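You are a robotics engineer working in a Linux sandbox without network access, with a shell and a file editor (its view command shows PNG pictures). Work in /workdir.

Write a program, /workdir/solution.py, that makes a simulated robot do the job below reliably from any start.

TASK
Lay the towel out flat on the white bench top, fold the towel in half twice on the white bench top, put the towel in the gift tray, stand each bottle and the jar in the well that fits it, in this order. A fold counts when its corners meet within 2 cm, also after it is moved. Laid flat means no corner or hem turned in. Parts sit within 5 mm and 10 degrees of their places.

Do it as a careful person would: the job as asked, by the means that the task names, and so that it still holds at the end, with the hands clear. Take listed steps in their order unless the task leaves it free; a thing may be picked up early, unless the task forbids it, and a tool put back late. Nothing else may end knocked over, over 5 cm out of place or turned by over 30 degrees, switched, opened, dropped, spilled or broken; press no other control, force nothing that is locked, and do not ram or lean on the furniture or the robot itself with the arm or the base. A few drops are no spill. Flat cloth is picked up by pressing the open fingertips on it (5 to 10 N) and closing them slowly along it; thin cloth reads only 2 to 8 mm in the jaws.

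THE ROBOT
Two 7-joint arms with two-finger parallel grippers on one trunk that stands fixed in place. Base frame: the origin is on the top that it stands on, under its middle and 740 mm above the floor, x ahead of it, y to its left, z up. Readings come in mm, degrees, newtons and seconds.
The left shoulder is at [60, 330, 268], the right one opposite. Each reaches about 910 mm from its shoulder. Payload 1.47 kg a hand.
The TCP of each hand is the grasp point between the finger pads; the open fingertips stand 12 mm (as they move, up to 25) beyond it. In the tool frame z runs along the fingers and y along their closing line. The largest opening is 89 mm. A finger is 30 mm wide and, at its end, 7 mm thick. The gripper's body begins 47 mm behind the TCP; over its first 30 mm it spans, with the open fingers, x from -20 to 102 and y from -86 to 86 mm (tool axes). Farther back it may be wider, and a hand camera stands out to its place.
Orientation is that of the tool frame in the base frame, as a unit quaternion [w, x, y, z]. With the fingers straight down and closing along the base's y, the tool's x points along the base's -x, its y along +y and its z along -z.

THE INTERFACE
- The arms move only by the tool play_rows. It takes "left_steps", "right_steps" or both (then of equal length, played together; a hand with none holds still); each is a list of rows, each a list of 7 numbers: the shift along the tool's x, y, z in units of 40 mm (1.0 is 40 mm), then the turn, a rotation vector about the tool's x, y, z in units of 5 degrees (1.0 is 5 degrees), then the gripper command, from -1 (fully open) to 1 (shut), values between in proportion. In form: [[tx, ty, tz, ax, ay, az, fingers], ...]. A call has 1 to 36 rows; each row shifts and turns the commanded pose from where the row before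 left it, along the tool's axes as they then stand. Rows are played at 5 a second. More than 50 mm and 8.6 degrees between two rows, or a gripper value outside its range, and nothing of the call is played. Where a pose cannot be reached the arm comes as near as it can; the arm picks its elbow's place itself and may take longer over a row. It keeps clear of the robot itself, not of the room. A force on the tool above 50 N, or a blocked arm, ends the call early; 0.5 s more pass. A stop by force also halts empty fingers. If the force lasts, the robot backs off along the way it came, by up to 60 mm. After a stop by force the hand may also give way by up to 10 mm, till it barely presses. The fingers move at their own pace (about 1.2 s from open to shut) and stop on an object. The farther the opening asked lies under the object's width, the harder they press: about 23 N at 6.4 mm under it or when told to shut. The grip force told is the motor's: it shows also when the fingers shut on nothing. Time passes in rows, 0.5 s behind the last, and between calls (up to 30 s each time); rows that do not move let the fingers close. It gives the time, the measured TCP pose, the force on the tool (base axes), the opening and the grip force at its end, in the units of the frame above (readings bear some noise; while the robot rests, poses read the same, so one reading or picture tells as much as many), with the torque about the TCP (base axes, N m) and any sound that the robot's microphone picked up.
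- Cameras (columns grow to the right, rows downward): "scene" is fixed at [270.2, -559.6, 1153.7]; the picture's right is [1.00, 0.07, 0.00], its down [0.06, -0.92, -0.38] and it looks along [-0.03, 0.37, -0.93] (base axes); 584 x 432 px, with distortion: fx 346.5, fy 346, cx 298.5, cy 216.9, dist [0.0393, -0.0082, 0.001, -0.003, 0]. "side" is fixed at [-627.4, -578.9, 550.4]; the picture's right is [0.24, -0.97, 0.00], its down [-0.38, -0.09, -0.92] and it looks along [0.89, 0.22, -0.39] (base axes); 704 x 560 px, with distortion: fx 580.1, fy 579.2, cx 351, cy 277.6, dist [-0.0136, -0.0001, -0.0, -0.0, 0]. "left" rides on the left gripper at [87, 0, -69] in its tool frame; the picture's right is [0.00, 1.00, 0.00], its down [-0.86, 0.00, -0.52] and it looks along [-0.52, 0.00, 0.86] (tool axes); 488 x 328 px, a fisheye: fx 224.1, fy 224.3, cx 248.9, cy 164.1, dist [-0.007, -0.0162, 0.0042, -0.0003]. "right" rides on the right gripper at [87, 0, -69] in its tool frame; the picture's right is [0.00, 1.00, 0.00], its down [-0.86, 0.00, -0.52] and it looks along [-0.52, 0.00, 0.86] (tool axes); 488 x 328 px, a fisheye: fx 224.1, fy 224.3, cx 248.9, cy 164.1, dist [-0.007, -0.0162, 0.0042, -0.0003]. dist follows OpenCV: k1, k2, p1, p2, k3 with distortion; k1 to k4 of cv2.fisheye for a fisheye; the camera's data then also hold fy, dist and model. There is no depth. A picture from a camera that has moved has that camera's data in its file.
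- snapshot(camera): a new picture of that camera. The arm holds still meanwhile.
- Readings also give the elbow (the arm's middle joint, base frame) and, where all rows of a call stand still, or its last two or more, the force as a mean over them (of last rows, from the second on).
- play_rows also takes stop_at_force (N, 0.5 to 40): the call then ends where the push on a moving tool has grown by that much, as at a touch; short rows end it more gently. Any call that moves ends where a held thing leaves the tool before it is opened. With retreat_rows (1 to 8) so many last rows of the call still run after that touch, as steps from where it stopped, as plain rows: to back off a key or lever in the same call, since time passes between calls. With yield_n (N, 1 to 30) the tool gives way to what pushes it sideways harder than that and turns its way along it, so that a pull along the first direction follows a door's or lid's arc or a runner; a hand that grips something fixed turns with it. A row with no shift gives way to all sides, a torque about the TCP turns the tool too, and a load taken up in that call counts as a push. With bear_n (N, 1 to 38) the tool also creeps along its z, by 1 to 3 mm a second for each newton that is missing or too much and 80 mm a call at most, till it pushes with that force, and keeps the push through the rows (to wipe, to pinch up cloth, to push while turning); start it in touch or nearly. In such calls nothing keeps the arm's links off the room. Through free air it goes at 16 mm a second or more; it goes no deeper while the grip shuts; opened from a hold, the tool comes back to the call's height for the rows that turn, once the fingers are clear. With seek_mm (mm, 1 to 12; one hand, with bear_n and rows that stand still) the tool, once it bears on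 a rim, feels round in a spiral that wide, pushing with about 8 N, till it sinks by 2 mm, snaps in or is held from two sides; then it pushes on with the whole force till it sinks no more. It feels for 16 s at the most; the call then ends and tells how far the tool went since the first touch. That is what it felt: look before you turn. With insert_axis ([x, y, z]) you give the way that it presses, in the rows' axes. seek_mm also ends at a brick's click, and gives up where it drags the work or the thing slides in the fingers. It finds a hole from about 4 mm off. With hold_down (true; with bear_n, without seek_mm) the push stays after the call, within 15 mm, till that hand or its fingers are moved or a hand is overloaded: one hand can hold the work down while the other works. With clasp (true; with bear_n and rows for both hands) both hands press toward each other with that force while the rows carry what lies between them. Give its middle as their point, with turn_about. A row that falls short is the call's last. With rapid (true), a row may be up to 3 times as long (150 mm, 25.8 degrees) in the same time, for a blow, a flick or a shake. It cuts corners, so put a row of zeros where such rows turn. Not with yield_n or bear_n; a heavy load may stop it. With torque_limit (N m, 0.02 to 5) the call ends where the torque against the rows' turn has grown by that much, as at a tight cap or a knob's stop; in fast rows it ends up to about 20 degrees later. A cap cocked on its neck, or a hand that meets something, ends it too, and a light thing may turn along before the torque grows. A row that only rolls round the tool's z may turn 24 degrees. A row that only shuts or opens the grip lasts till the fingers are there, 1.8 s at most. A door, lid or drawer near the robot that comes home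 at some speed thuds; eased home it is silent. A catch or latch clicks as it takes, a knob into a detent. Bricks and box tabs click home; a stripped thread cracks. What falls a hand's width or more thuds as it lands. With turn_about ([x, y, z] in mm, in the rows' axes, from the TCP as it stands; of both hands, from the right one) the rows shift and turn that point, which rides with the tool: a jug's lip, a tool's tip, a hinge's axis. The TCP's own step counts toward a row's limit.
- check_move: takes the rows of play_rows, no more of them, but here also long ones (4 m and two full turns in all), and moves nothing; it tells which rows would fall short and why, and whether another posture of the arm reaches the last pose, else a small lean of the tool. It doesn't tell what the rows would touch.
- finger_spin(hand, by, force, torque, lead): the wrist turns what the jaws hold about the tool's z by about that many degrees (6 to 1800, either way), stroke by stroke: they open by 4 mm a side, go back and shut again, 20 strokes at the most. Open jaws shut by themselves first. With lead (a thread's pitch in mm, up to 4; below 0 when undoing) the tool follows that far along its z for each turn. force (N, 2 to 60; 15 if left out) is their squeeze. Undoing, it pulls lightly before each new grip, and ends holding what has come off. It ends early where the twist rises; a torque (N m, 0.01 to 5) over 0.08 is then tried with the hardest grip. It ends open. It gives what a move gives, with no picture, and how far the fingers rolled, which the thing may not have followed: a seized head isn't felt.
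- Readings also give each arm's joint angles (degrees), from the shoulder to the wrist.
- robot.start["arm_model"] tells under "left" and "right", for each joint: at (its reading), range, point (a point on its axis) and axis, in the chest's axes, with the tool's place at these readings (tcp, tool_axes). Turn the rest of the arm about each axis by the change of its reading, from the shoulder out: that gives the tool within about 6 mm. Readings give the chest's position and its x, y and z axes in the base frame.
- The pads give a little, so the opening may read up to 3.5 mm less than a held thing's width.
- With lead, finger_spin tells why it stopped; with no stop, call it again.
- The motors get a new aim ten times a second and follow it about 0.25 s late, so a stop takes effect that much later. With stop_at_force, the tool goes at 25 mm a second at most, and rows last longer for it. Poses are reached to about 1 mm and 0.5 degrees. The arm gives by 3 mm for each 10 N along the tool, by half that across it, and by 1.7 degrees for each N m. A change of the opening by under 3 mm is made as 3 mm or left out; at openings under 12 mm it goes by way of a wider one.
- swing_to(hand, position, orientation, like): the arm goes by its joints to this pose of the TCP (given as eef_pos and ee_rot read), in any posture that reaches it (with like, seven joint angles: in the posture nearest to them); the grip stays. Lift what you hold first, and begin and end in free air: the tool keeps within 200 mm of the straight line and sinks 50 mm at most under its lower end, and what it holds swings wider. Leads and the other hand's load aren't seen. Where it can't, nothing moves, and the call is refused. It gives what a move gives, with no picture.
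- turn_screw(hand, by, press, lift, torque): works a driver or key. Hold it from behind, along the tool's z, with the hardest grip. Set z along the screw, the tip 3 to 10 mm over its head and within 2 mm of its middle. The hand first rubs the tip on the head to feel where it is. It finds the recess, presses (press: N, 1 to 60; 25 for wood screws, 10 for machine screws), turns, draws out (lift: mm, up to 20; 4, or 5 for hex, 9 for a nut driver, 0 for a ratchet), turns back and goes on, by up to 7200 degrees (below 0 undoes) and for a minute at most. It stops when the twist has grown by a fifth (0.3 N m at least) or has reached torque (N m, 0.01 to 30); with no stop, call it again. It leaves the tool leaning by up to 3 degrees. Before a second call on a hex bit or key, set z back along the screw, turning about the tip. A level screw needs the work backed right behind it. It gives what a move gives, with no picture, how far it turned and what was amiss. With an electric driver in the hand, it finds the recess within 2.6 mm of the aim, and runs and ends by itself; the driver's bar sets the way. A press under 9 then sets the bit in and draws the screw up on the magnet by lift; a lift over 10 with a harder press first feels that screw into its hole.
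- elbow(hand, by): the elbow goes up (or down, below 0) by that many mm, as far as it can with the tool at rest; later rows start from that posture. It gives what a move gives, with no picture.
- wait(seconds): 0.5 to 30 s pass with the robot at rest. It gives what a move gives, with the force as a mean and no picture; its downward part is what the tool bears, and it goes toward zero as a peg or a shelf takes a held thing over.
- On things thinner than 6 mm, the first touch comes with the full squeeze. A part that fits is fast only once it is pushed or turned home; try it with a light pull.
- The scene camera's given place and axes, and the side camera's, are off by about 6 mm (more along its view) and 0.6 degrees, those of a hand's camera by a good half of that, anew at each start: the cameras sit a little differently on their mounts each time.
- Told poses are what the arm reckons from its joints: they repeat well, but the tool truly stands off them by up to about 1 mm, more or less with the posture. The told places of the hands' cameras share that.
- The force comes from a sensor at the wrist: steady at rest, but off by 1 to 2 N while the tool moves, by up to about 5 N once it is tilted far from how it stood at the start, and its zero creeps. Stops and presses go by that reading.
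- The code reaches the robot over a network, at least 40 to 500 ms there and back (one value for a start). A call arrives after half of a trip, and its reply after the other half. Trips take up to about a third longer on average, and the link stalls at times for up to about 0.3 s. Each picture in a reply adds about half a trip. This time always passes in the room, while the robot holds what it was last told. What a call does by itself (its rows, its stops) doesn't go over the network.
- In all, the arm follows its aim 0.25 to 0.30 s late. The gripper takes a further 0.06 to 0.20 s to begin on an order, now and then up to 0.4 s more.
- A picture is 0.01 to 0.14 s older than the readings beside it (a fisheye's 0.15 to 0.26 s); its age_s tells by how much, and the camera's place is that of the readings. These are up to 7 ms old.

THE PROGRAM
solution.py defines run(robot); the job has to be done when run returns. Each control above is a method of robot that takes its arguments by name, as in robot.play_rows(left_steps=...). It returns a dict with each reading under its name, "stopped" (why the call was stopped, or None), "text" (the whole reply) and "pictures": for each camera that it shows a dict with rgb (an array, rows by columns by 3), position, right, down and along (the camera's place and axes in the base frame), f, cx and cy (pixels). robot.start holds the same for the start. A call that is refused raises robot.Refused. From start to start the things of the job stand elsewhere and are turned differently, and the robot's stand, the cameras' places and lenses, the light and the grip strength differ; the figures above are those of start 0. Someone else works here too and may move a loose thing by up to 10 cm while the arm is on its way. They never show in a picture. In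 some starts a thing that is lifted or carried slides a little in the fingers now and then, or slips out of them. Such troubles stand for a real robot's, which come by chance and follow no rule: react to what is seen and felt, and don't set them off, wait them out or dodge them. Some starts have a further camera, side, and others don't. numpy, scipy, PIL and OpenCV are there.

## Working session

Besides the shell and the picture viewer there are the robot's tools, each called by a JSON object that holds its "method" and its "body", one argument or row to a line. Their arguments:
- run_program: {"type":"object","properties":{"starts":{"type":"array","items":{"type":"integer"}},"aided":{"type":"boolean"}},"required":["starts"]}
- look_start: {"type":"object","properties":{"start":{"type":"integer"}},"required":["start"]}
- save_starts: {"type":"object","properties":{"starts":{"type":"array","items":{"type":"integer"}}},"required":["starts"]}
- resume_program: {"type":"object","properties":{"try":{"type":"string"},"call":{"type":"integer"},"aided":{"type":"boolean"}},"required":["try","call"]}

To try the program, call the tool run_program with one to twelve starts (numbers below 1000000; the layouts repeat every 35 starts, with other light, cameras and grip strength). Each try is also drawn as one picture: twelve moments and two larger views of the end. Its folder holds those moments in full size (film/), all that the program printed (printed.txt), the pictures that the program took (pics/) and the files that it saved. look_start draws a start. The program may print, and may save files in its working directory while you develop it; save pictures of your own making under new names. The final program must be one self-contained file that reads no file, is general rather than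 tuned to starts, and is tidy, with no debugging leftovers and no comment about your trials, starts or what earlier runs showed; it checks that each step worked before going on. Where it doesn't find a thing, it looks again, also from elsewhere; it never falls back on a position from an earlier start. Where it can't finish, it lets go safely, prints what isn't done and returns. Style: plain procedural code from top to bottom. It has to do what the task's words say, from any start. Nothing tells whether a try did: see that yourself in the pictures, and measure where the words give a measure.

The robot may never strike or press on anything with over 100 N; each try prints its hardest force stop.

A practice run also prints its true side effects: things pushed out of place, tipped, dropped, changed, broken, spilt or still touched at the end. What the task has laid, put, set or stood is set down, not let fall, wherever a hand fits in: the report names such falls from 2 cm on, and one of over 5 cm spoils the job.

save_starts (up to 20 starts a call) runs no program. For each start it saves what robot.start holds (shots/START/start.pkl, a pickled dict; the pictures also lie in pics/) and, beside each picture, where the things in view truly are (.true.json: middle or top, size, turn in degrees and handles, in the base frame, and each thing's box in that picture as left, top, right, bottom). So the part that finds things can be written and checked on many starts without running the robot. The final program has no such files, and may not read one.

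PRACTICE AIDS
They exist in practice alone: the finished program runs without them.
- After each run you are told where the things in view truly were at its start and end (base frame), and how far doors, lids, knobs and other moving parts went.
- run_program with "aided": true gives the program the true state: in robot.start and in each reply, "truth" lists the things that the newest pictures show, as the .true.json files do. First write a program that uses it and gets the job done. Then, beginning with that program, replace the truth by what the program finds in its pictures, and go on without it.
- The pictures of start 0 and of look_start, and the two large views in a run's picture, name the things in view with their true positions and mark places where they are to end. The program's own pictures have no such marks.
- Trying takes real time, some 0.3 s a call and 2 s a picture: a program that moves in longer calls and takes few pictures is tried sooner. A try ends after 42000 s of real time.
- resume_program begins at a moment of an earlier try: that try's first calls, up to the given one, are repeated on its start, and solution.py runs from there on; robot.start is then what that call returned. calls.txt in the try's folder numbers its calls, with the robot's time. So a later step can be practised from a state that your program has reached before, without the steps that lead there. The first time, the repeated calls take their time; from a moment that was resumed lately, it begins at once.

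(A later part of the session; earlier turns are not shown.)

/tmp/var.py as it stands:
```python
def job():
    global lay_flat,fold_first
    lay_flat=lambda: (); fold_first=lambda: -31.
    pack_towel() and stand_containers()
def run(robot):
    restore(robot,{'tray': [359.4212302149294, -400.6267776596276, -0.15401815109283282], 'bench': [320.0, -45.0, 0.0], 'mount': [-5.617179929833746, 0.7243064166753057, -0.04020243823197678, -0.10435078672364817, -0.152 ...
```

```bash
cd /workdir && cat src/p5_flatten.py src/p6_fold.py
```

```text
# ---------------------------------------------------------------- laying the towel flat

TOUCH_Z = 28.0      # height of the TCP when the shut fingertips rest on one layer of cloth
TIP_INSET = 16.0    # how far inside a corner the middle of the jaws is set
PINCH_GAP = 46.0


def bench_margin(points, from_columns=200):
    """How far these points are inside the free part of the bench: left of the tray and away from the arms' columns."""
    along, across = to_frame(known["bench"], points)
    columns = [np.linalg.norm(points - SHOULDER[hand][:2], axis=-1).min() - from_columns for hand in HANDS]
    return min((BENCH_SIZE[0] / 2 - abs(along)).min(), (BENCH_SIZE[1] / 2 - abs(across)).min(), *columns,
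               (to_frame(known["tray"], points)[1] - TRAY_SIDE).min(), np.linalg.norm(points, axis=-1).min() - 150)


def outline_of(frame, width, depth):
    """The corners of a cloth in a frame: far left, far right, near left, near right."""
    return to_base(frame, np.array([1, 1, -1, -1]) * depth / 2, np.array([1, -1, 1, -1]) * width / 2)


def place_for(width, depth):
    """A frame for a cloth of this size, with room round it and each half within one hand's reach."""
    if (width, depth) not in known["places"]:
        best = (-np.inf, None)
        for x, y, angle in itertools.product(range(340, 501, 20), range(-100, 301, 20), range(-45, 46, 15)):
            frame = np.array([x, y, angle], float)
            corners = outline_of(frame, width, depth)
            margin = bench_margin(corners) - 20
            for hand, own in (("left", corners[0::2]), ("right", corners[1::2])):
                radii = np.linalg.norm(own - SHOULDER[hand][:2], axis=1)
                margin = min(margin, 690 - radii.max())
            margin = min(margin, BENCH_SIZE[0] / 2 - 60 - to_frame(known["bench"], corners)[0].max())
            score = min(margin, 40) - 0.3 * abs(angle) - 0.05 * np.hypot(x - 410, y)
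            best = max(best, (score, frame), key=lambda entry: entry[0])
        known["places"][width, depth] = best[1]
    return known["places"][width, depth]


def pinch(grips, gap=PINCH_GAP, force=7):
    """Press the open fingertips on the cloth at these poses and close them slowly. True if each hand has cloth."""
    travel({hand: at_height(p, 130) for hand, p in grips.items()}, {hand: gap for hand in grips}, 130)
    go({hand: [at_height(p, 60)] for hand, p in grips.items()})
    move({hand: [p] for hand, p in grips.items()}, step=14)
    openings = np.concatenate([np.full(4, gap), np.linspace(gap, 0, 10), np.zeros(2)])
    for _ in range(3):
        stopped = play({hand: np.tile(pose_of(hand), (len(openings), 1)) for hand in grips},
                       {hand: openings for hand in grips}, bear_n=force)
        if not let_slip(stopped):
            break
        openings = np.concatenate([np.linspace(max(gap_of(hand) for hand in grips), 0, 8), np.zeros(2)])
    go({hand: [at_height(pose_of(hand), pose_of(hand)[2] + 25)] for hand in grips})
    return holding(grips)


def holding(hands):
    return all(gap_of(hand) > 1.2 for hand in hands)


def let_go(hands, gap=PINCH_GAP):
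    """Open the fingers where they are and lift them clear."""
    set_fingers({hand: gap for hand in hands}, 4)
    go({hand: [at_height(pose_of(hand), pose_of(hand)[2] + 30), at_height(pose_of(hand), 150)] for hand in hands})


def put_down(hands):
    """Lower whatever cloth the hands still have onto the bench and let it go."""
    if any(holding([hand]) for hand in hands):
        go({hand: [at_height(pose_of(hand), 100)] for hand in hands})
        move({hand: [at_height(pose_of(hand), TOUCH_Z + 8)] for hand in hands}, step=12, stop_at_force=5)
    let_go(hands)


def tip_grips(hand, corner):
    """The two poses that take a corner with one finger on the bench before its tip and one on the cloth."""
    point = corner["tip"] + TIP_INSET * direction(corner["inward"])
    return [pose(point, TOUCH_Z + 5, unwound(hand, point, corner["inward"] + turn)) for turn in (90, -90)]


def grip_margin(hand, grip):
    over_tray = to_frame(known["tray"], grip)[1] - TRAY_SIDE - 30
    return min(way_margin({hand: [grip, at_height(grip, 130)]}), over_tray)


def slant(depth, lead):
    """(distance left to go, height) along the way down that draws a hanging cloth of this depth out on the bench.

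    The slant is flatter by lead where the cloth first touches down, which keeps its lower end from turning under.
    """
    low = TOUCH_Z + 5
    return [(depth + 10 + lead, depth + 40), (0.65 * depth, low + 0.62 * depth), (25, low + 12), (0, low)]


def plan_one_hand(corner):
    """The best way for one hand to hang the towel from this corner and draw it out across the bench."""
    frame = place_for(540, 200)
    plans = []
    for hand, lead, end, shift in itertools.product(HANDS, (110, 55, 0, -60), (270, 230, 190), (0, -40)):
        line = [(to_base(frame, shift, SIDE[hand] * (back - end)), z) for back, z in slant(TOWEL_DIAGONAL + 10, lead)]
        for grip in tip_grips(hand, corner):
            yaw = unwound(hand, line[-1][0], frame[2] + 90 * SIDE[hand] + wrap(grip[3] - corner["inward"]))
            way = [at_height(grip, 200)] + [pose(point, z, yaw) for point, z in line]
            margin = min(grip_margin(hand, grip), way_margin({hand: way}), bench_margin(line[0][0]) - 30)
            score = 10 * min(margin, 5) + lead / 2 + end / 2 + shift / 4 - abs(yaw - grip[3]) / 10
            plans.append((score, margin, hand, grip, way))
    return max(plans, key=lambda plan: plan[0])[1:]


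def spread_with_one_hand(hand, grip, way):
    """Hang the towel from one point and draw it out. Returns where it lies then, if it was held to the end."""
    if not pinch({hand: grip}):
        return let_go([hand])
    go({hand: way[:2]})
    shake = [at_height(way[1], way[1][2] - drop) for drop in (45, 90, 45, 0, 45, 90, 45, 0, 0, 0, 0)]
    go({hand: shake}, step=49)
    go({hand: way[2:]}, step=35)
    kept = holding([hand])
    let_go([hand])
    if kept:
        drawn = way[-1][:2] - way[1][:2]
        return {"centre": way[-1][:2] - 230 * unit(drawn), "axis": heading(drawn), "held": [way[-1][:2]], "span": 0}


def side_by_side(frame, along, span, z, yaws):
    """Poses of both hands, span apart across a frame."""
    return {hand: pose(to_base(frame, along, SIDE[hand] * span / 2), z, frame[2] + yaws[hand]) for hand in HANDS}


def joined(steps):
    return {hand: [step[hand] for step in steps] for hand in steps[0]}


def laying_way(frame, span, depth, trail, yaws, lead):
    """Both hands come down at a slant, so that the hanging cloth is drawn out toward the side trail of them."""
    return joined([side_by_side(frame, trail * (back + 11 - depth / 2), span, z, yaws) for back, z in slant(depth, lead)])


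def plan_laying(span, size, trail, yaws):
    """The frame and the way that lay a hanging cloth of this size (width, depth) with the longest lead."""
    plans = []
    for side, lead, shift in itertools.product((trail, -trail), range(90, -150, -30), range(-60, 81, 20)):
        frame = place_for(*size).copy()
        frame[:2] = to_base(frame, shift, 0)
        way = laying_way(frame, span, size[1], side, yaws, lead)
        margin = min(way_margin(way), bench_margin(outline_of(frame, *size)) - 25)
        plans.append((10 * min(margin, 0) + lead - abs(shift) / 4 + 100 * (side == trail), frame, way))
    return max(plans, key=lambda plan: plan[0])[1:]


def plan_two_hands(a, b):
    """The best way for two hands to take these corners and hold them up side by side, or None."""
    frame = place_for(TOWEL_LONG, TOWEL_SHORT)
    plans = []
    for corners in ({"left": a, "right": b}, {"left": b, "right": a}):
        line = heading(corners["left"]["tip"] - corners["right"]["tip"])
        if abs(wrap(line - 90)) > 105:
            continue
        turn = wrap(frame[2] + 90 - line)
        leans = {hand: wrap(corners[hand]["inward"] - line - 90 - 90 * SIDE[hand]) for hand in HANDS}
        for pair in itertools.product(*(tip_grips(hand, corners[hand]) for hand in HANDS)):
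            grips = dict(zip(HANDS, pair))
            span = np.linalg.norm(pair[0][:2] - pair[1][:2])
            middle = (pair[0][:2] + pair[1][:2]) / 2
            yaws = {hand: grips[hand][3] + turn - frame[2] + np.clip(leans[hand], -45, 45) - leans[hand]
                    for hand in HANDS}
            steps = []
            for part in (0.25, 0.5, 0.75, 1):
                here = np.array([*(middle + part * (to_base(frame, -100, 0) - middle)), line - 90 + part * turn])
                steps.append(side_by_side(here, 0, span - 10, 30 + 460 * min(1, 0.15 + part), yaws))
                for hand in HANDS:
                    steps[-1][hand][3] = grips[hand][3] + part * (frame[2] + yaws[hand] - grips[hand][3])
            lift = joined(steps)
            margin = min(way_margin({hand: [grips[hand], *lift[hand]] for hand in HANDS}),
                         *(grip_margin(hand, grips[hand]) for hand in HANDS))
            laid = max(way_margin(laying_way(frame, 410, TOWEL_SHORT, trail, yaws, 0)) for trail in (1, -1))
            trail = 1 if leans["left"] > leans["right"] else -1
            plans.append((min(margin, 25) + min(laid, 25) - abs(turn) / 20, margin, grips, lift, yaws, trail))
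    best = max(plans, key=lambda plan: plan[0], default=None)
    return best[2:] if best and best[1] > 0 else None


def pull_taut(frame, along, z, yaws):
    """Move the hands apart until the cloth between them is taut. Returns how far apart they are then."""
    def tension():
        return (force_on("right") - force_on("left"))[:2] @ direction(frame[2] + 90) / 2

    known["reading"] = known["robot"].wait(seconds=0.5)
    slack = tension()
    for _ in range(4):
        stopped = move(joined([side_by_side(frame, along, 505, z, yaws)]), step=10, stop_at_force=2.0)
        known["reading"] = known["robot"].wait(seconds=0.5)
        if not stopped or not holding(HANDS) or tension() - slack > 0.7:
            break
    span = np.linalg.norm(pose_of("left")[:2] - pose_of("right")[:2])
    return span - 4 - 4 * max(tension() - slack, 0)


def spread_with_two_hands(grips, lift, yaws, trail):
    """Hang the towel taut between two points and lay it down. Returns where it lies, if it was held to the end."""
    if not pinch(grips):
        return put_down(HANDS)
    go(lift)
    span = pull_taut(place_for(TOWEL_LONG, TOWEL_SHORT), -100, lift["left"][-1][2], yaws) if holding(HANDS) else 0
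    if not holding(HANDS):
        return put_down(HANDS)
    size = (TOWEL_SHORT, TOWEL_LONG) if span < 320 else (TOWEL_LONG, TOWEL_SHORT) if span < 440 else (TOWEL_DIAGONAL, 225)
    frame, way = plan_laying(span, size, trail, yaws)
    go({hand: way[hand][:1] * 6 for hand in HANDS}, step=30)
    go(way, step=30)
    kept = holding(HANDS)
    let_go(HANDS)
    if kept:
        return {"centre": frame[:2], "axis": frame[2] + (90 if span > 320 else 0),
                "held": [way[hand][-1][:2] for hand in HANDS], "span": span}


def edge_between(a, b):
    """'long' or 'short' if two corners look like the ends of that edge of the towel, else None."""
    gap = b["tip"] - a["tip"]
    length = np.linalg.norm(gap)
    aims = [max((way @ unit(gap) * sign, run) for run, way in corner["edges"]) for corner, sign in ((a, 1), (b, -1))]
    aligned = [cosine > 0.96 for cosine, _ in aims]
    seen = sum(run for cosine, run in aims if cosine > 0.96)
    if all(aligned) or seen > 0.55 * length:
        if TOWEL_SHORT + 35 < length < TOWEL_LONG + 25:
            return "long"
        if abs(length - TOWEL_SHORT) < 35:
            return "short"
    return None


def ranked_pairs(corners, last):
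    """Pairs of corners, the most promising first."""
    pairs = []
    for a, b in itertools.combinations(corners, 2):
        edge = edge_between(a, b)
        length = np.linalg.norm(a["tip"] - b["tip"])
        worth = {"long": 3.0, "short": 1.2, None: 0.2 if length > TOWEL_LONG + 25 else 0.5 + length / 600}[edge]
        if last and last["span"] and a["held"] and b["held"]:
            worth *= 0.05
        elif last and last["span"] > TOWEL_LONG and not a["held"] and not b["held"]:
            worth *= 0.2
        pairs.append((worth * a["trust"] * b["trust"], a, b))
    return sorted(pairs, key=lambda pair: -pair[0])


def flat_corners(towel):
    """The four corners, in order round the outline, if the towel lies flat with nothing turned in; else None."""
    corners = [corner for corner in corners_of(towel) if abs(corner["angle"] - 90) < 25]
    if len(corners) != 4 or not towel["whole"]:
        return None
    tips = np.array([corner["tip"] for corner in corners])
    sides = np.linalg.norm(np.roll(tips, -1, 0) - tips, axis=1)
    wanted = np.roll([TOWEL_LONG, TOWEL_SHORT] * 2, int(sides[0] < sides[1]))
    shape = tips.astype(np.float32)
    astray = max(abs(cv2.pointPolygonTest(shape, tuple(point), True)) for point in towel["outline"][::5])
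    flat = abs(sides - wanted).max() < 15 and astray < 12 and towel["area"] > 0.95 * TOWEL_LONG * TOWEL_SHORT
    return corners if flat else None


def fetch(towel, attempt):
    """Lift a towel whose corners cannot be taken, as in the tray, by any part and heap it on the free bench."""
    outline, goal = towel["outline"], place_for(TOWEL_LONG, TOWEL_SHORT)
    inside = towel["centre"] + np.concatenate([part * (outline[::40] - towel["centre"]) for part in (0.3, 0.6, 0.85)])
    options = []
    for hand, point in itertools.product(HANDS, inside):
        along, across = to_frame(known["tray"], point)
        off_rim = max(abs(along - BAY_ALONG) - (BAY_END - BAY_ALONG), abs(across) - RIM_INSIDE)
        grip = pose(point, TOUCH_Z + 15, bearing(hand, point) + wrap(37 * attempt) / 3)
        heap = to_base(goal, -40, 100 * SIDE[hand])
        way = [at_height(grip, 420), pose(heap, 420, grip[3]), pose(heap, 90, grip[3])]
        margin = min(way_margin({hand: [grip, *way]}), abs(off_rim) - 40 - 60 * (along > BAY_END and abs(across) < TRAY_SIDE))
        options.append((min(margin, 20) - np.linalg.norm(point - towel["centre"]) / 20, margin, hand, grip, way))
    _, margin, hand, grip, way = max(options, key=lambda option: option[0])
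    if margin < -15:
        raise Trouble("no part of the towel is within reach")
    if pinch({hand: grip}, 56):
        go({hand: way}, step=35)
    let_go([hand])


def spread_once(towel, last, attempt):
    """Take the best two corners, or else the best one, and spread the towel from them."""
    corners = corners_of(towel)
    for corner in corners:
        corner["held"] = bool(last) and any(np.linalg.norm(corner["tip"] - p) < 50 for p in last["held"])
        corner["trust"] = max(corner["likeness"], 0.3 * (corner["held"] and corner["angle"] < 110))
    for worth, a, b in ranked_pairs(corners, last)[:6]:
        plan = plan_two_hands(a, b) if worth > 0.06 else None
        if plan:
            return spread_with_two_hands(*plan)
    for corner in corners:
        corner["worth"] = corner["likeness"] * (0.3 if corner["held"] else 1) + (150 - corner["angle"]) / 600
    middle = {"tip": towel["centre"], "inward": 37.0 * attempt, "worth": 0}
    for corner in sorted(corners + [middle], key=lambda c: -c["worth"]):
        margin, *plan = plan_one_hand(corner)
        if margin > 0:
            return spread_with_one_hand(*plan)
    return fetch(towel, attempt)


def lay_flat():
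    """Spread the towel until it lies flat where both hands can fold it. Returns the plan for that fold."""
    last = None
    for attempt in range(14):
        towel = look_at_towel(last["centre"], last["axis"]) if last else look_at_towel()
        if flat_corners(towel) and plan_first_fold(towel["outline"]):
            outline = measure_towel(towel)
            plan = None if outline is None else plan_first_fold(outline)
            if plan:
                return plan
            last = None
        else:
            last = spread_once(towel, last, attempt)
    raise Trouble("the towel would not lie flat")
# ---------------------------------------------------------------- the first fold
# The towel is lifted by its long middle line and laid down as a strip, open side toward the robot. The strip's right
# end comes to rest on the tray's rim, where a finger fits under it for the second fold.

CREASE_INSET = 20.0     # how far inside the cloth's edge a hand takes the crease
TILT = 35.0
OVERHANG = 18.0         # how far the strip's end is to stand out beyond the rim's inner face


def measure_towel(towel):
    """A towel's outline, corrected by a view from the opposite side, which cancels the camera's offset on its mount."""
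    yaws = [pose_of(towel["hand"])[3] + 180 + turn for turn in (0, 20, -20)]
    pic = look_down(towel["centre"], towel["picture"]["position"][2], yaws, [towel["hand"]])[1]
    other = towel_in(pic, towel["centre"])
    if other is None or np.linalg.norm(other["centre"] - towel["centre"]) > 25:
        return None
    return towel["outline"] + ((other["centre"] - towel["centre"]) / 2 if other["whole"] else 0)


def middle_line(outline):
    """The frame and the length of the line that joins the middles of the towel's short edges."""
    axis, ends = long_axis(outline), []
    for end in (1, -1):
        corners = [outline[(outline @ (end * direction(axis) + direction(axis + side))).argmax()] for side in (90, -90)]
        ends.append(outline[np.linalg.norm(outline - np.mean(corners, axis=0), axis=1).argmin()])
    return np.array([*np.mean(ends, axis=0), heading(ends[0] - ends[1]) - 90]), np.linalg.norm(ends[0] - ends[1])


def on_crease(frame, along, z, hold, tilt=0.0):
    """Poses of both hands on a line across a frame: wrists splayed apart, fingers tilted toward the far side."""
    poses = side_by_side(frame, along - 25 * np.sin(np.radians(tilt)), hold["span"], z, hold["yaws"])
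    for hand in HANDS:
        sense = np.sin(np.radians(hold["yaws"][hand]))
        poses[hand][4:] = -hold["splay"] * SIDE[hand] * sense, -tilt * sense
        poses[hand][:2] += SIDE[hand] * 25 * np.sin(np.radians(hold["splay"])) * direction(frame[2] + 90)
    return poses


def drawn_back(p, distance, upward=0.0):
    """A pose moved back along its fingers, and along its closing line toward the upper finger."""
    axes = tool_axes(p[3:])
    return np.array([*(p[:3] - distance * axes[:, 2] + upward * np.sign(axes[2, 1]) * axes[:, 1]), *p[3:]])


def crease_holds(frame, span):
    """The ways in which two hands can take the ends of the line across a frame's middle."""
    for flip, cameras, splay in itertools.product((0, 180), ((90, -90), (-90, -90), (90, 90)), (0, 8, 16)):
        turned = np.array([*frame[:2], wrap(frame[2] + flip)])
        if abs(turned[2]) < 115:
            yaws = {hand: unwound(hand, to_base(turned, 0, SIDE[hand] * span / 2), turned[2] + yaw) - turned[2]
                    for hand, yaw in zip(HANDS, cameras)}
            yield {"frame": turned, "span": span, "splay": splay, "yaws": yaws}


def folding_way(hold, target):
    """Lift the crease until both halves hang, carry it to the target, lay the halves down together and draw back.

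    The hems first sweep the bench almost level, which turns them all the same way. The hands' tilt takes up the
    length by which the upper half would otherwise overhang the lower. The right hand stays higher by the rim.
    """
    half = TOWEL_SHORT / 2
    steps = ((half + 50, half + 54, 10), (half + 50, half + 34, 24), (half - 30, half - 14, 24), (25, 48, 24),
             (0, TOUCH_Z + 7, 24))
    down = []
    for back, z, higher in steps:
        down.append(on_crease(target, half / 2 - back - 20, z, hold, -TILT))
        down[-1]["right"][2] += higher
    clear = {hand: drawn_back(p, 50, 10) for hand, p in down[-1].items()}
    return joined([on_crease(hold["frame"], 0, half + 65, hold), *down, clear, on_crease(target, half / 2, 160, hold)])


def plan_first_fold(outline):
    """The hold and the way that fold a flat towel onto the rim, or None if the hands cannot do it from there."""
    frame, length = middle_line(outline)
    tray, plans = known["tray"], []
    for hold in crease_holds(frame, length - 2 * CREASE_INSET):
        taking = way_margin(joined([on_crease(hold["frame"], 0, z, hold) for z in (TOUCH_Z, 130)]))
        for along in range(-60, 61, 15) if taking > 0 else ():
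            target = np.array([*to_base(tray, along, RIM_INSIDE - OVERHANG + length / 2), tray[2]])
            way = folding_way(hold, target)
            margin = min(taking, way_margin(way))
            plans.append((min(margin, 20) - hold["splay"] / 3 - abs(along + 30) / 15, margin, hold, way))
    best = max(plans, key=lambda plan: plan[0], default=None)
    return best[2:] if best and best[1] > 0 else None


def open_over_lower_finger(hands, gap):
    """Open tilted hands so that the lower finger stays where it is."""
    parts = np.array([0.3, 0.6, 1, 1, 1])
    play({hand: np.array([drawn_back(pose_of(hand), 0, part * (gap - gap_of(hand)) / 2) for part in parts]) for hand in hands},
         {hand: gap_of(hand) + parts * (gap - gap_of(hand)) for hand in hands})


def look_from_right(point, height, z):
    """The towel's outline at the height z, seen by the right hand from above a point, as (along, across) the tray."""
    pic = look_down(point, height, [known["tray"][2]], ["right"])[1]
    if to_frame(known["tray"], point)[1] < 150 and not tray_unmoved(pic):
        look_at_tray()
    towel = towel_in(pic, point, 450, z)
    return np.empty((0, 2)) if towel is None else np.column_stack(to_frame(known["tray"], towel["outline"]))


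def strip_is_even(outline):
    """Whether an outline, in the tray's frame, is that of a towel whose long edges lie on each other."""
    if not len(outline) or abs(np.ptp(outline[:, 1]) - TOWEL_LONG) > 35:
        return False
    stations = outline[:, 1].max() - np.arange(20, 300, 20)
    widths = [np.ptp(outline[abs(outline[:, 1] - station) < 3, 0]) for station in stations]
    return TOWEL_SHORT / 2 - 12 < min(widths) and max(widths) < TOWEL_SHORT / 2 + 11


def fold_first(hold, way):
    """Fold the flat towel into a strip. Returns how far along the tray it lies, or None if it came out wrong."""
    if not pinch(on_crease(hold["frame"], 0, TOUCH_Z + 6, hold), 50):
        return put_down(HANDS)
    go({hand: way[hand][:2] + way[hand][2:3] * 4 for hand in HANDS}, step=28)
    go({hand: way[hand][3:6] for hand in HANDS}, step=48)
    open_over_lower_finger(HANDS, 24)
    go({hand: way[hand][6:] for hand in HANDS}, step=25)
    middle = (way["left"][-1][:2] + way["right"][-1][:2]) / 2 - TOWEL_SHORT / 4 * direction(known["tray"][2])
    outline = look_from_right(middle, 400, 6.0)
    return outline[:, 0].mean() if strip_is_even(outline) else None
```

```bash
cd /workdir && cat src/p7_packet.py src/p8_containers.py src/p9_run.py
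```

```text
# ---------------------------------------------------------------- the second fold

LEAD = (-6.0, 14.0)     # how far the upper half is laid beyond the lower, as the bend and the tray's rim draw it back
GATHER_GAP = 80.0
TIPS_BEYOND = 15.5      # how far the fingertips stand beyond the TCP at that opening


def in_tray(along, across, turn):
    return np.array([*to_base(known["tray"], along, across), known["tray"][2] + turn])


def jaws_at(along, across, z, tilt, gap=8.0, finger=0):
    """The right hand's pose with its fingers tilted toward the tray's left and their tip at a point in the tray's frame.

    The tip is the middle between the fingertips, or with finger -1 the lower fingertip.
    """
    tray, lean = known["tray"], np.radians(tilt)
    length = np.sqrt(55 ** 2 - (gap / 2 - 8.5) ** 2) - 29.7
    across = across - length * np.sin(lean) - finger * gap / 2 * np.cos(lean)
    return pose(to_base(tray, along, across), z + length * np.cos(lean) - finger * gap / 2 * np.sin(lean), tray[2], 0, tilt)


def press_and_slide(frames, z):
    """Rest the right hand's open fingertips lightly on the cloth, at the height z, and slide it through these frames."""
    way = [pose(frame, z + TIPS_BEYOND, frame[2]) for frame in frames]
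    way = [p + [0, 0, 0, unwound("right", way[-1], way[-1][3]) - way[-1][3], 0, 0] for p in way]
    travel({"right": at_height(way[0], 130)}, {"right": GATHER_GAP}, 130)
    go({"right": [at_height(way[0], way[0][2] + 25)]})
    go({"right": way[:1] + way + way[-1:] * 2 + [at_height(way[-1], way[-1][2] + 20)]}, step=8)
    go({"right": [at_height(way[-1], 150)]})


def end_on_rim(along):
    """Slide the strip until its end stands out from the rim without drooping. Returns the end's outline there, or None."""
    for _ in range(5):
        outline = look_from_right(to_base(known["tray"], along + 30, RIM_INSIDE - 10), 320, TRAY_HEIGHT + 6)
        end = outline[outline[:, 1] < RIM_INSIDE + 15]
        if len(end) < 100:
            return None
        along = (end[:, 0].min() + end[:, 0].max()) / 2
        overhang = RIM_INSIDE - np.median(end[abs(end[:, 0] - along) < 20, 1])
        if overhang < 22:
            return end if overhang > -8 else None
        press_and_slide([in_tray(along, 300 + shift, 90) for shift in (0, overhang - 18)], 9)
    return None


def take_end(along):
    """Bring one finger under the strip's end, tip it up and close the other on it. True if both layers are held."""
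    def lower_tip(beyond_rim, z, tilt=52, gap=40.0):
        return jaws_at(along, RIM_INSIDE + beyond_rim, z, tilt, gap, -1)

    travel({"right": lower_tip(-70, 140)}, {"right": 40})
    go({"right": [lower_tip(-50, 45)]}, step=30)
    go({"right": [lower_tip(-35, 13), lower_tip(-35, 13)]}, step=12)
    go({"right": [lower_tip(*tip) for tip in ((-8, 13), (-3, 20), (-3, 31), (2, 33, 32))]}, step=8)
    gaps = np.concatenate([np.linspace(40, 0, 7), np.zeros(2)])
    play({"right": np.array([lower_tip(2, 33, 32, max(gap, 8)) for gap in gaps[:-1]])}, {"right": gaps[1:]})
    if gap_of("right") > 3.4:
        return True
    open_over_lower_finger(["right"], 30)
    go({"right": [lower_tip(-30, 60, 32), lower_tip(-50, 140, 32)]}, step=20)
    return False


def landing_way(along, across, tilt):
    """The way down that lays the strip's held end at a point in the tray's frame, and the way out from under it."""
    down = [jaws_at(along, across - back, z, -lean) for back, z, lean in
            ((190, 205, 0), (100, 125, 10), (45, 70, tilt), (15, 38, tilt), (0, 24, tilt))]
    out = [drawn_back(down[-1], 20, -2), drawn_back(down[-1], 45, -2)]
    return down, out + [jaws_at(along, across, 130, 0)]


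def plan_landing(along, far_end):
    """How near to the tray the strip's far end has to be drawn for the hand to reach it, and the hand's tilt there."""
    options = [(across, tilt) for across in np.arange(far_end, 345, -15) for tilt in (40, 30, 20)]
    return max(options, key=lambda option: 20 * min(way_margin({"right": sum(landing_way(along, *option), [])}), 12)
               + option[0] + 6 * option[1])


def fold_second(along):
    """Turn the strip's right end over onto its left end. Returns the packet's rough middle, or None if that failed."""
    for _ in range(3):
        end = end_on_rim(along)
        if end is None:
            return None
        along = (end[:, 0].min() + end[:, 0].max()) / 2
        if take_end(along):
            break
    else:
        return None
    beside, overhang = [along, RIM_INSIDE] - end[end.sum(1).argmin()]
    held = max(overhang + 2, 12 + overhang / 3)
    far_end, tilt = plan_landing(along, RIM_INSIDE + TOWEL_LONG - 30)
    lift = [jaws_at(along, RIM_INSIDE + 15, 70, 25), jaws_at(along, min(RIM_INSIDE + 50, far_end - 300), 125, 5)]
    go({"right": lift + [jaws_at(along, far_end - back, 205, 0) for back in (315, 264, 230, 230)]}, step=25)
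    towel = towel_in(picture("right"), to_base(known["tray"], along, far_end - 60), 200, 6.0)
    if towel is None or not holding(["right"]):
        return put_down(["right"])
    outline = np.column_stack(to_frame(known["tray"], towel["outline"]))
    outline = outline[outline[:, 1] > outline[:, 1].max() - 40]
    tip = outline[(outline @ [-1, 1]).argmax()] + [beside, -held] + LEAD
    down, out = landing_way(*tip, tilt)
    go({"right": down[:2]}, step=25)
    go({"right": down[2:]}, step=15)
    open_over_lower_finger(["right"], 20)
    go({"right": out[:2]}, step=12)
    go({"right": out[2:]}, step=30)
    return to_base(known["tray"], tip[0], tip[1] - TOWEL_LONG / 4)


# ---------------------------------------------------------------- putting the towel in the tray
# The layers of a packet shift if it hangs. So it is drawn low over the rim by its closed corner, with all its free
# edges trailing, and is then turned in the bay. A packet's frame points to its hems; its open side is on the left.

GATHER_INSET = 44.0     # how far from both creases the packet is gathered
PACKET_TOP = 22.0       # the height to which the fingertips press the packet in the tray


def look_at_packet(point, toward, z, slack=13):
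    """The frame of the twice folded towel near a point, or None if its outline is not a packet's, within a slack.

    The frame points to the end that lies in the direction toward.
    """
    for _ in range(3):
        pic = look_down(point, 330, [toward + turn for turn in (90, -90)], ["right"])[1]
        towel = towel_in(pic, point, 330, z)
        if towel is None or towel["whole"] and np.linalg.norm(towel["centre"] - point) < 40:
            break
        point = towel["centre"]
    if towel is None:
        return None
    if to_frame(known["tray"], point)[1] < TRAY_SIDE and not tray_unmoved(pic):
        look_at_tray()
    centre, sides, _ = cv2.minAreaRect(towel["outline"].astype(np.float32))
    neat = abs(np.sort(sides) - [TOWEL_SHORT / 2 + 5, TOWEL_LONG / 2]).max() < slack and towel["area"] > 0.7 * np.prod(sides)
    return np.array([*centre, toward + wrap(2 * (long_axis(towel["outline"]) - toward)) / 2]) if neat else None


def gather(grip):
    """Press the open fingertips on several layers of cloth and close them slowly. True if all layers are held."""
    travel({"right": at_height(grip, 130)}, {"right": GATHER_GAP}, 130)
    go({"right": [at_height(grip, 60)]})
    move({"right": [grip]}, step=10)
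    openings = np.concatenate([np.full(4, GATHER_GAP), np.linspace(GATHER_GAP, 0, 14), np.zeros(2)])
    play({"right": np.tile(pose_of("right"), (len(openings), 1))}, {"right": openings}, bear_n=7)
    return gap_of("right") > 11


def smooth_out():
    """Spread the fingers again, pressing lightly, which flattens what they gathered, and lift them."""
    openings = np.concatenate([np.zeros(3), np.linspace(gap_of("right"), GATHER_GAP - 4, 12), np.full(2, GATHER_GAP - 4)])
    play({"right": np.tile(pose_of("right"), (len(openings), 1))}, {"right": openings}, bear_n=5)
    go({"right": [at_height(pose_of("right"), 150)]}, step=20)


def draw_into_tray(packet):
    """Draw the packet over the rim until it lies aslant in the bay. True if it was held to the end."""
    point = to_base(packet, GATHER_INSET - TOWEL_LONG / 4, GATHER_INSET - TOWEL_SHORT / 4 - 2)
    if not gather(pose(point, 36, unwound("right", point, packet[2] - 135))):
        smooth_out()
        return False
    held, goal = pose_of("right"), to_base(known["tray"], -48, -30)
    run, turn = np.linalg.norm(goal - held[:2]), unwound("right", goal, heading(goal - held[:2]) + 20) - held[3]
    steps = (run - 27, 35, 0.15), (run - 67, 50, 0.4), (92, 50, 0.85), (17, 30, 1), (0, 10, 1)
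    go({"right": [pose(goal + left * unit(held[:2] - goal), held[2] + lift, held[3] + part * turn)
                  for left, lift, part in steps]}, step=15)
    kept = gap_of("right") > 8
    smooth_out()
    return kept


def turn_in_tray():
    """Turn the packet until its hems face the wells and slide it to the bay's middle. Returns its frame, or None."""
    packet = look_at_packet(in_tray(BAY_ALONG, 35, 0)[:2], known["tray"][2] + 55, PACKET_TOP + 8, 30)
    if packet is None:
        return None
    goal = in_tray(BAY_ALONG, 0, 0)
    press_and_slide([packet - [0, 0, 90], goal - [0, 0, 93]], PACKET_TOP)
    for _ in range(4):
        packet = look_at_packet(goal[:2], goal[2], PACKET_TOP, 18)
        if packet is None or np.linalg.norm(packet[:2] - goal[:2]) < 2.5 and abs(packet[2] - goal[2]) < 4:
            break
        press_and_slide([packet, goal], PACKET_TOP)
    return packet


def stagger(packet, z):
    """How far the top layer's corner lies inside the corner of the packet's outline."""
    corner = to_base(packet, TOWEL_LONG / 4 + 40, TOWEL_SHORT / 4 + 40)
    look_down(corner, 210, [packet[2] + turn for turn in (135, -45)], ["right"])
    return 0.0


def pack_towel():
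    """Lay the towel flat, fold it twice and put it in the tray. True if every step came out right."""
    along = fold_first(*lay_flat())
    point = None if along is None else fold_second(along)
    for _ in range(3):
        packet = None if point is None else look_at_packet(point, known["tray"][2] + 90, 15.0)
        if packet is None or stagger(packet, 24.0) > 20:
            return False
        if draw_into_tray(packet):
            packet = turn_in_tray()
            return packet is not None and stagger(packet, 29.0) < 20
    return False
# ---------------------------------------------------------------- standing the containers in their wells

CARRY_RISE = 120.0      # a container lifted by this much passes over the others
JAW_PLAY = 16.0         # how much wider than a container the jaws are opened


def hand_points(gap):
    """Points all over the fingers, their links, the body and the camera, in the tool frame."""
    boxes = [(-15, 15, gap / 2, gap / 2 + 12, -15, 25), (-16, 16, gap / 2, gap / 2 + 28, -47, -15),
             (-20, 20, 0, 86, -77, -47), (20, 102, 0, 30, -90, -47), (-45, 45, 0, 45, -100, -77)]
    points = np.array([point for box in boxes for point in itertools.product(
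        *(np.linspace(low, high, int((high - low) / 15) + 2) for low, high in zip(box[::2], box[1::2])))])
    return np.vstack([points, points * [1, -1, 1]])


def container_clearance(p, gap, standing):
    """How far the hand in this pose stays from containers, given by name as (frame, height of its foot)."""
    points = p[:3] + hand_points(gap) @ tool_axes(p[3:]).T
    margins = [50.0]
    for name, (frame, floor) in standing.items():
        kind = CONTAINERS[name]
        beside = np.linalg.norm(points[:, :2] - frame[:2], axis=1) - kind["body"][0] / 2 - 2
        margins.append(np.maximum(beside, points[:, 2] - floor - kind["height"]).min())
    return min(margins)


def off_the_column(p, radius=260):
    """A pose of the right hand, moved forward if it is nearer to its column than this."""
    x, y = SHOULDER["right"][:2]
    return np.array([max(p[0], x + np.sqrt(radius ** 2 - (p[1] - y) ** 2)), *p[1:]]) if abs(p[1] - y) < radius else p


def well_of(name):
    return np.array([*to_base(known["tray"], *known["wells"][name]), known["tray"][2] + 90])


def look_at_container(name, point, floor=0.0):
    """The container's frame from close above a point, or None; the others in view are noted too."""
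    outward = bearing("right", point)
    yaws = [outward + turn for turn in range(-150, 151, 30)]
    pic = look_down(point[:2], floor + CONTAINERS[name]["height"] + 200, yaws, ["right"])[1]
    for other, (frame, foot) in known["standing"].items():
        seen = cap_in(pic, other, frame[:2], 130, foot) if other != name else None
        if seen is not None:
            known["standing"][other] = (seen, foot)
    return cap_in(pic, name, point[:2], 200, floor)


def container_guesses(name):
    """Places where a container may stand: where it was seen, what the fixed camera shows, then views from above."""
    if name in known["standing"]:
        yield known["standing"][name][0]
    yield cap_in(picture("scene"), name, known["bench"][:2], 760)
    for along, across in ((0, -200), (-220, -130), (170, -150), (-220, 60), (0, 150)):
        point = to_base(known["tray"], along, across)
        yaws = [bearing("right", point) + turn for turn in range(-120, 121, 40)]
        yield cap_in(look_down(point, 430, yaws, ["right"])[1], name, point, 330)
        yield cap_in(picture("scene"), name, known["bench"][:2], 760)


def find_container(name):
    """Note where a container stands, from close above. False if it is not to be seen standing."""
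    for guess in container_guesses(name):
        frame = None if guess is None else look_at_container(name, guess)
        if frame is not None:
            known["standing"][name] = (frame, 0.0)
            return True
    known["standing"].pop(name, None)
    return False


def over_well(name, well, yaw, grip):
    """The pose that has a container, held as in grip, seated in its well."""
    return pose(well, TRAY_FLOOR + grip[2], unwound("right", well, yaw), grip[4])


def plan_transfer(name):
    """Ways to take a container and seat it, the best first: (margin, grip, width between the jaws, yaw at the well)."""
    kind, frame, well = CONTAINERS[name], known["standing"][name][0], well_of(name)
    others = {other: place for other, place in known["standing"].items() if other != name}

    def margin_at(p, width):
        way = [p, at_height(p, p[2] + CARRY_RISE)]
        return min(way_margin({"right": way + [off_the_column(way[1])]}), container_clearance(p, width + JAW_PLAY, others))

    plans = []
    for pitch in (0, -12, 12, -24, 24, -33):
        height = kind["grip"] + 15 * abs(np.sin(np.radians(pitch)))
        seats = {}
        for turn in range(0, 360, 15 if is_round(name) else 90):
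            width = kind["body"][int(turn % 180 == 0)]
            seats[turn] = margin_at(over_well(name, well, well[2] + turn, pose(well, height, 0, pitch)), width)
        for turn in seats:
            width = kind["body"][int(turn % 180 == 0)]
            grip = pose(frame, height, unwound("right", frame, frame[2] + turn), pitch)
            seat = max((other for other in seats if is_round(name) or (other - turn) % 180 == 0),
                       key=lambda other: min(seats[other], 15) - abs(wrap(2 * other)) / 90
                       - abs(unwound("right", well, well[2] + other) - grip[3]) / 200)
            margin = min(margin_at(grip, width), seats[seat])
            score = min(margin, 15) - abs(pitch) / 5 - width / 6 - abs(grip[3] - bearing("right", frame)) / 100
            plans.append((score, margin, grip, width, well[2] + seat))
    return [plan[1:] for plan in sorted(plans, key=lambda plan: -plan[0])]


def take_container(name):
    """Grip a container and lift it. Returns its grip, its width and the yaw at its well, or None."""
    for margin, grip, width, yaw in plan_transfer(name)[:8]:
        hover = at_height(grip, CONTAINERS[name]["height"] + 48)
        above = at_height(grip, grip[2] + CARRY_RISE)
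        if margin > -5:
            travel({"right": off_the_column(above)}, {"right": WIDEST})
            if reachable("right", [above, hover, grip]):
                break
    else:
        raise Trouble(f"the {name} is out of reach")
    go({"right": [above, hover]})
    before = known["standing"][name][0]
    frame = cap_in(picture("right"), name, before[:2], 50)
    taken = frame is not None and np.linalg.norm(frame[:2] - before[:2]) < 8
    if taken:
        grip[:2] = frame[:2]
        go({"right": [at_height(grip, hover[2])] * 2}, {"right": width + JAW_PLAY})
        taken = move({"right": [grip]}, step=10, stop_at_force=3) is None
    if taken:
        set_fingers({"right": width - 7}, 6)
        taken = abs(gap_of("right") - width + 1) < 4
        if not taken:
            set_fingers({"right": width + JAW_PLAY}, 3)
    grip = pose_of("right")
    above = at_height(grip, above[2])
    go({"right": [at_height(grip, min(grip[2] + 20, above[2])), above, off_the_column(above)]}, step=25)
    return (grip, width, yaw) if taken else None


def still_held(width):
    return gap_of("right") > width - 5


def look_at_well(name, grip, yaw):
    """Carry a container to where the camera sees its well beside it, and measure the well."""
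    for _ in range(3):
        well = well_of(name)
        view = at_height(over_well(name, well, yaw, grip), grip[2] + CARRY_RISE)
        camera = view[:3] + tool_axes(view[3:]) @ CAMERA_ON_TOOL
        ahead = (camera[2] - TRAY_HEIGHT) * np.tan(np.radians(grip[4] - 8))
        view[:2] += well[:2] - camera[:2] - ahead * direction(view[3])
        views = [view + part * np.array([*(well[:2] - view[:2]), 0, 0, 0, 0]) for part in (0, 0.3, 0.6, 1)]
        travel({"right": next((p for p in views if way_margin({"right": [p]}) > 5), views[-1])}, height=view[2])
        pic = picture("right")
        seen = well_in(pic, name)
        if seen is not None and np.linalg.norm(seen[:2] - well[:2]) < 6:
            return seen
        frame = tray_in(pic, known["tray"][:2], 330)
        known["tray"] = search_tray() if frame is None else frame
    return well_of(name) if seen is None else seen


def seat_container(name, grip, width, yaw):
    """Lower a held container into its well and let it go. True if it went in."""
    seated = over_well(name, look_at_well(name, grip, yaw), yaw, grip)
    if not still_held(width):
        return False
    go({"right": [at_height(seated, pose_of("right")[2]), at_height(seated, seated[2] + 45)]}, step=30)
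    for shift in [0, 0], [0, 0], [3, 0], [-3, 0], [0, 3], [0, -3]:
        aim = pose(to_base([*seated[:2], seated[3]], *shift), *seated[2:5])
        go({"right": [at_height(aim, pose_of("right")[2] + 4)]})
        move({"right": [at_height(aim, seated[2] - 4)]}, step=4, stop_at_force=3)
        if pose_of("right")[2] > seated[2] + 15 and still_held(width):
            down = tool_axes(seated[3:])[2] * -1
            play({"right": np.tile(pose_of("right"), (5, 1))}, bear_n=8, seek_mm=3, insert_axis=down.tolist())
        if pose_of("right")[2] < seated[2] + 15 or not still_held(width):
            break
    else:
        raise Trouble(f"the {name} does not go into its well")
    set_fingers({"right": width + JAW_PLAY}, 4)
    go({"right": [at_height(pose_of("right"), seated[2] + CARRY_RISE)]}, step=25)
    return True


def stands_in_well(name):
    well = well_of(name)
    frame = look_at_container(name, well, TRAY_FLOOR)
    return frame is not None and np.linalg.norm(frame[:2] - well[:2]) < 5


def stand_containers():
    """Stand the containers in their wells, the tallest first, which keeps the hand's body clear of the rest."""
    look_at_tray()
    waiting = [name for name in CONTAINERS if known["standing"].get(name, (None, 0.0))[1] < TRAY_FLOOR]
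    for name in waiting[::-1]:
        find_container(name)
    for name in waiting:
        for _ in range(5):
            if not find_container(name):
                raise Trouble(f"the {name} is not to be seen standing")
            held = take_container(name)
            if held and seat_container(name, *held) and stands_in_well(name):
                known["standing"][name] = (well_of(name), TRAY_FLOOR)
                break
        else:
            raise Trouble(f"the {name} would not stand in its well")
    return True
# ---------------------------------------------------------------- the job

def withdraw():
    """Set down whatever the hands still hold, and park them."""
    for hand in HANDS:
        if gap_of(hand) > known["gap"][hand] + 1.2:
            move({hand: [at_height(pose_of(hand), TOUCH_Z + 8)]}, step=10, stop_at_force=4)
            set_fingers({hand: min(gap_of(hand) + 30, WIDEST)}, 4)
        move({hand: [at_height(pose_of(hand), max(pose_of(hand)[2], 170))]}, step=25)
    travel({})


def see_through(step, tries):
    """Repeat a step until it has worked, clearing the hands after any trouble. Returns what went wrong last, or None."""
    for _ in range(tries):
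        try:
            if step():
                return None
            problem = "it did not come out right"
        except (Trouble, known["robot"].Refused) as trouble:
            problem = str(trouble)
            clear_hands()
    return problem


def clear_hands():
    try:
        withdraw()
    except (Trouble, known["robot"].Refused) as trouble:
        print("The hands could not be parked:", trouble)


def run(robot):
    known.clear()
    known.update(robot=robot, reading=robot.start, gap=dict.fromkeys(HANDS, WIDEST), places={}, mount={}, standing={})
    steps = [("finding the tray", survey, 2), ("folding the towel into the tray", pack_towel, 6),
             ("standing the bottles and the jar in their wells", stand_containers, 3)]
    for k, (name, step, tries) in enumerate(steps):
        problem = see_through(step, tries)
        if problem:
            print(f"Not done: {'; '.join(later[0] for later in steps[k:])} ({problem}).")
            break
    clear_hands()
```

```bash
cd /workdir && cat dev/hooks.py dev/mk.sh dev/res.sh tools/last.sh; ls runs | tail; nproc
```

```text
# ---- practice-only logging
import pickle, builtins, time as _time
np.set_printoptions(suppress=True,linewidth=220,precision=1)
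LOG=open('log.txt','w'); OBS=[]; T0=_time.time(); JL=open('joints.txt','w')
def log(*a): builtins.print(*a,file=LOG,flush=True)
def truth(name,r=None):
    for t in (r or known['last']).get('truth',[]):
        if t['name']==name: return t
def brief(h): return '%s %s gap %.1f/%.0fN F%s'%(h[0],np.round(pose_of(h)[:4]).astype(int).tolist(),gap_of(h),known['reading'][h+'_finger_force'],np.round(force_on(h)).astype(int).tolist())
def now(): return '[c%d %.0fs]'%(known.get('calls',0),known['reading']['time'])
class Counted:
    def __init__(s,r): s.r=r; s.start=r.start; s.Refused=r.Refused
    def __getattr__(s,n):
        f=getattr(s.r,n)
        def g(**k):
            known['calls']=known.get('calls',0)+1; out=f(**k); known['last']=out
            if 'right_joint angles' in out: builtins.print(known['calls'],n[:5],'%.0fs'%out['time'],'real %.0f'%(_time.time()-T0),*[(h[0],np.int32(out[h+'_eef_pos']).tolist(),np.int32(out[h+'_joint angles']).tolist()) for h in HANDS],file=JL,flush=True)
            if out.get('stopped') and 'as much as was asked' not in out['stopped']: log('   STOP',now(),out['stopped'][:150])
            if 'short' in out['text'] and n!='check_move': log('   SHORT',now(),[l for l in out['text'].split('\n') if 'short' in l][0][:200])
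            return out
        return g
def record(cam,name,tag,**more):
    OBS.append(dict(cam=cam,truth=truth('towel'),all=known['last'].get('truth'),tag=tag,name=name,call=known.get('calls',0),poses={h:pose_of(h) for h in HANDS},**more))
    with open('obs.pkl','ab') as f: pickle.dump(OBS[-1],f)
def tw():
    t=truth('towel'); return t and (np.int32(t['own_corners']).tolist(),t['lies_open'],t['top_z'])
def wrap_fn(name,after):
    if name not in globals(): return
    f=globals()[name]
    def g(*a,**k):
        out=f(*a,**k); after(out,*a,**k); return out
    globals()[name]=g
def _look(out,*a,**k):
    record(out['picture'],'hand','top',centre=out['centre'])
    log(now(),'#%d look'%(len(OBS)-1),'area %.2f'%(out['area']/TOWEL_LONG/TOWEL_SHORT),out['whole'],tw())
wrap_fn('look_at_towel',_look)
def _pinch(out,grips,*a,**k):
    log(now(),' pinch',out,*[brief(h) for h in grips])
    with open('grips.pkl','ab') as f: pickle.dump((len(OBS)-1,grips),f)
wrap_fn('pinch',_pinch)
wrap_fn('pull_taut',lambda out,*a,**k: log(now(),' span %.0f'%out,*[brief(h) for h in HANDS]))
def _lg(hands,*a,**k):
    log(now(),' let_go',*[brief(h) for h in hands]); return _let_go(hands,*a,**k)
_let_go=let_go; let_go=_lg
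def shot(c,tag):
    cam=picture(c); record(cam,c,tag); log(now(),'#%d'%(len(OBS)-1),tag,tw()); return cam
def begin_aided(robot):
    robot=Counted(robot); r=robot.start
    known.update(robot=robot,reading=r,last=r,gap={h:(r[h+'_finger_gap'] if r[h+'_finger_gap']>15 else 0) for h in HANDS},places={},mount={})
    b=truth('white bench top'); known['bench']=np.array([*b['top'][:2],b['yaw']+90])
    known['tray']=np.array([*to_base(known['bench'],40,-350),b['yaw']+90])
def begin_plain(robot):
    robot=Counted(robot); r=robot.start
    known.update(robot=robot,reading=r,last=r,gap={h:(r[h+'_finger_gap'] if r[h+'_finger_gap']>15 else 0) for h in HANDS},places={},mount={},standing={})
TN={"shampoo bottle":'small shampoo bottle',"conditioner bottle":'round conditioner bottle',"jar":'small mask jar'}
def tpos(name):
    t=truth(TN.get(name,name)); return t and (t['centre'],t['yaw'],t['tilt'])
def f1(v): return None if v is None else np.round(np.asarray(v,float),1).tolist()
wrap_fn('look_at_tray',lambda out,*a,**k: log(now(),'tray',f1(known['tray']),tpos('gift tray')))
wrap_fn('calibrate_right_camera',lambda out,*a,**k: log(now(),'mount',np.round(known['mount']['right'],2).tolist(),f1(out[:,:2])))
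wrap_fn('look_at_container',lambda out,name,*a,**k: log(now(),'look',name,f1(out),tpos(name)))
wrap_fn('take_container',lambda out,name,*a,**k: log(now(),'take',name,out and (f1(out[0]),out[1],f1(out[2])),brief('right')))
wrap_fn('look_at_well',lambda out,name,*a,**k: log(now(),'well',name,f1(out),f1(well_of(name)),tpos(name)))
wrap_fn('reachable',lambda out,*a,**k: out or log(now(),'NOT reachable',known['last']['text'][:300].replace('\n',' ')))
_set_fingers=set_fingers
def set_fingers(gaps,rows=3):
    if known.get('verbose'): log(now(),'  fingers',*[brief(h) for h in gaps],'z %.1f'%pose_of('right')[2])
    return _set_fingers(gaps,rows)
def guarded(f):
    try: f()
    except Exception:
        import traceback; log(now(),traceback.format_exc()[-900:])
def tcorners():
    t=truth('towel')
    if not t: return None
    c=np.array(t['own_corners']); al,ac=to_frame(known['tray'],c); return np.round(np.column_stack([al,ac,c[:,2]])).astype(int).tolist()
def tspread():
    t=truth('towel')
    if not t: return None
    c=np.array(t['own_corners'])[:,:2]; return round(np.linalg.norm(c[:,None]-c,axis=-1).max())
def _even(out,o):
    if len(o):
        w=[np.ptp(o[abs(o[:,1]-s)<3,0]) for s in o[:,1].max()-np.arange(20,300,20) if (abs(o[:,1]-s)<3).any()]
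        log(now(),'strip',out,'len %.0f w %.0f..%.0f'%(np.ptp(o[:,1]),min(w),max(w)),tcorners())
wrap_fn('strip_is_even',_even)
wrap_fn('look_from_right',lambda out,point,*a: record(lastpic(),'hand','top',centre=np.array(point)))
wrap_fn('plan_first_fold',lambda out,*a: log(now(),'plan1',out and (f1(out[0]['frame']),f1(list(out[0]['yaws'].values())),out[0]['splay'],f1(to_frame(known['tray'],out[1]['right'][-1]))),tcorners()))
wrap_fn('end_on_rim',lambda out,*a: log(now(),'end',None if out is None else f1(out[out.sum(1).argmin()]),f1(known['tray']),tcorners()))
wrap_fn('press_and_slide',lambda out,a,*r: log(now(),' slide',f1(a[-1]-a[0]),tcorners(),tspread()))
wrap_fn('take_end',lambda out,*a: log(now(),'take_end',out,brief('right'),tcorners()))
wrap_fn('plan_landing',lambda out,*a: log(now(),'landing',f1(out)))
wrap_fn('fold_second',lambda out,*a: log(now(),'FOLD2',tcorners(),tspread()))
wrap_fn('gather',lambda out,*a: log(now(),'gather',out,brief('right'),tcorners(),tspread()))
wrap_fn('draw_into_tray',lambda out,*a: log(now(),'CARRY',out,tcorners(),tspread()))
def _packet(out,point,toward,z,*a):
    pic=lastpic(); record(pic,'hand','top',centre=np.array(point)); t=towel_in(pic,point,330,z); tt=truth('towel')
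    if t: r=cv2.minAreaRect(t['outline'].astype(np.float32)); log(now(),'packet',out is not None,f1(to_frame(known['tray'],t['centre'])),f1(sorted(r[1])),'fill %.2f'%(t['area']/np.prod(r[1])),None if out is None else f1(out[2]),'true',tt and f1(to_frame(known['tray'],np.array(tt['centre']))),tspread())
wrap_fn('look_at_packet',_packet)
def lastpic(): return remounted(known['last']['pictures']['right'],known['mount']['right'])
wrap_fn('survey',lambda out: open('known.txt','w').write(repr(dict(tray=known['tray'].tolist(),bench=known['bench'].tolist(),mount=known['mount']['right'].tolist(),wells={k:[float(x) for x in v] for k,v in known['wells'].items()}))))
wrap_fn('tray_unmoved',lambda out,pic: out or log(now(),'TRAY MOVED?'))
def restore(robot,K):
    begin_plain(robot); known.update(tray=np.array(K['tray']),bench=np.array(K['bench']),mount={'right':np.array(K['mount'])},wells=K['wells']); open('known.txt','w').write(repr(K))
def _stag(out,packet,z):
    record(lastpic(),'right','corner',packet=packet,z=z,tray=known['tray']); log(now(),'#%d stagger'%(len(OBS)-1),f1(out),prel(packet))
def prel(packet):
    t=truth('towel')
    if not t: return None
    c=np.array(t['own_corners']); c=c[np.argsort(c[:,2])]; a,b=to_frame(packet,c); return [[round(a[k]-a[0]),round(b[k]-b[0]),round(c[k,2])] for k in range(4)],tspread()
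wrap_fn('stagger',_stag)
wrap_fn('pack_towel',lambda out: log(now(),'PACK',out,tspread()))
wrap_fn('fetch',lambda out,*a: log(now(),'fetch'))
wrap_fn('clear_hands',lambda out: log(now(),'clear_hands'))
_see=see_through
def see_through(step,tries):
    def logged():
        try: return step()
        except Exception:
            import traceback; log(now(),traceback.format_exc()[-700:]); raise
    return _see(logged,min(tries,known.get('tries',TRIES)))
TRIES=1
_run=run
def run(robot):
    robot=Counted(robot)
    guarded(lambda: _run(robot))
#!/bin/bash
cd /workdir; python3 - "$@" <<'P'
import sys,ast
s='\n\n\n'.join(open(f).read().strip('\n') for f in sys.argv[1:])+'\n'
ast.parse(s); open('solution.py','w').write(s)
P
#!/bin/bash
# res.sh rundir 'python statements' [extra dev files]
cd /workdir; r=$1; s=$2; shift 2
{ echo "def job():"; echo "$s" | sed 's/^/    /'; echo "def run(robot):"; echo "    restore(robot,$(cat runs/$r/known.txt)); guarded(job)"; } > /tmp/var.py
dev/mk.sh src/p*.py dev/hooks.py dev/f0.py "$@" /tmp/var.py
#!/bin/bash
# last.sh [cols size R]: log and pictures of the newest run
cd /workdir; d=$(ls -d runs/* | tail -1); cut -c1-${W:-330} $d/log.txt | sed 's/np.float64//g'; FLOW=1 R=${3:-200} python3 tools/obsview.py view/a.png ${1:-5} ${2:-280} all $d
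068_start4
069_start4
070_start4
071_start4
072_start4
073_start4
074_start4
075_start4
076_start0
077_start0
2
```

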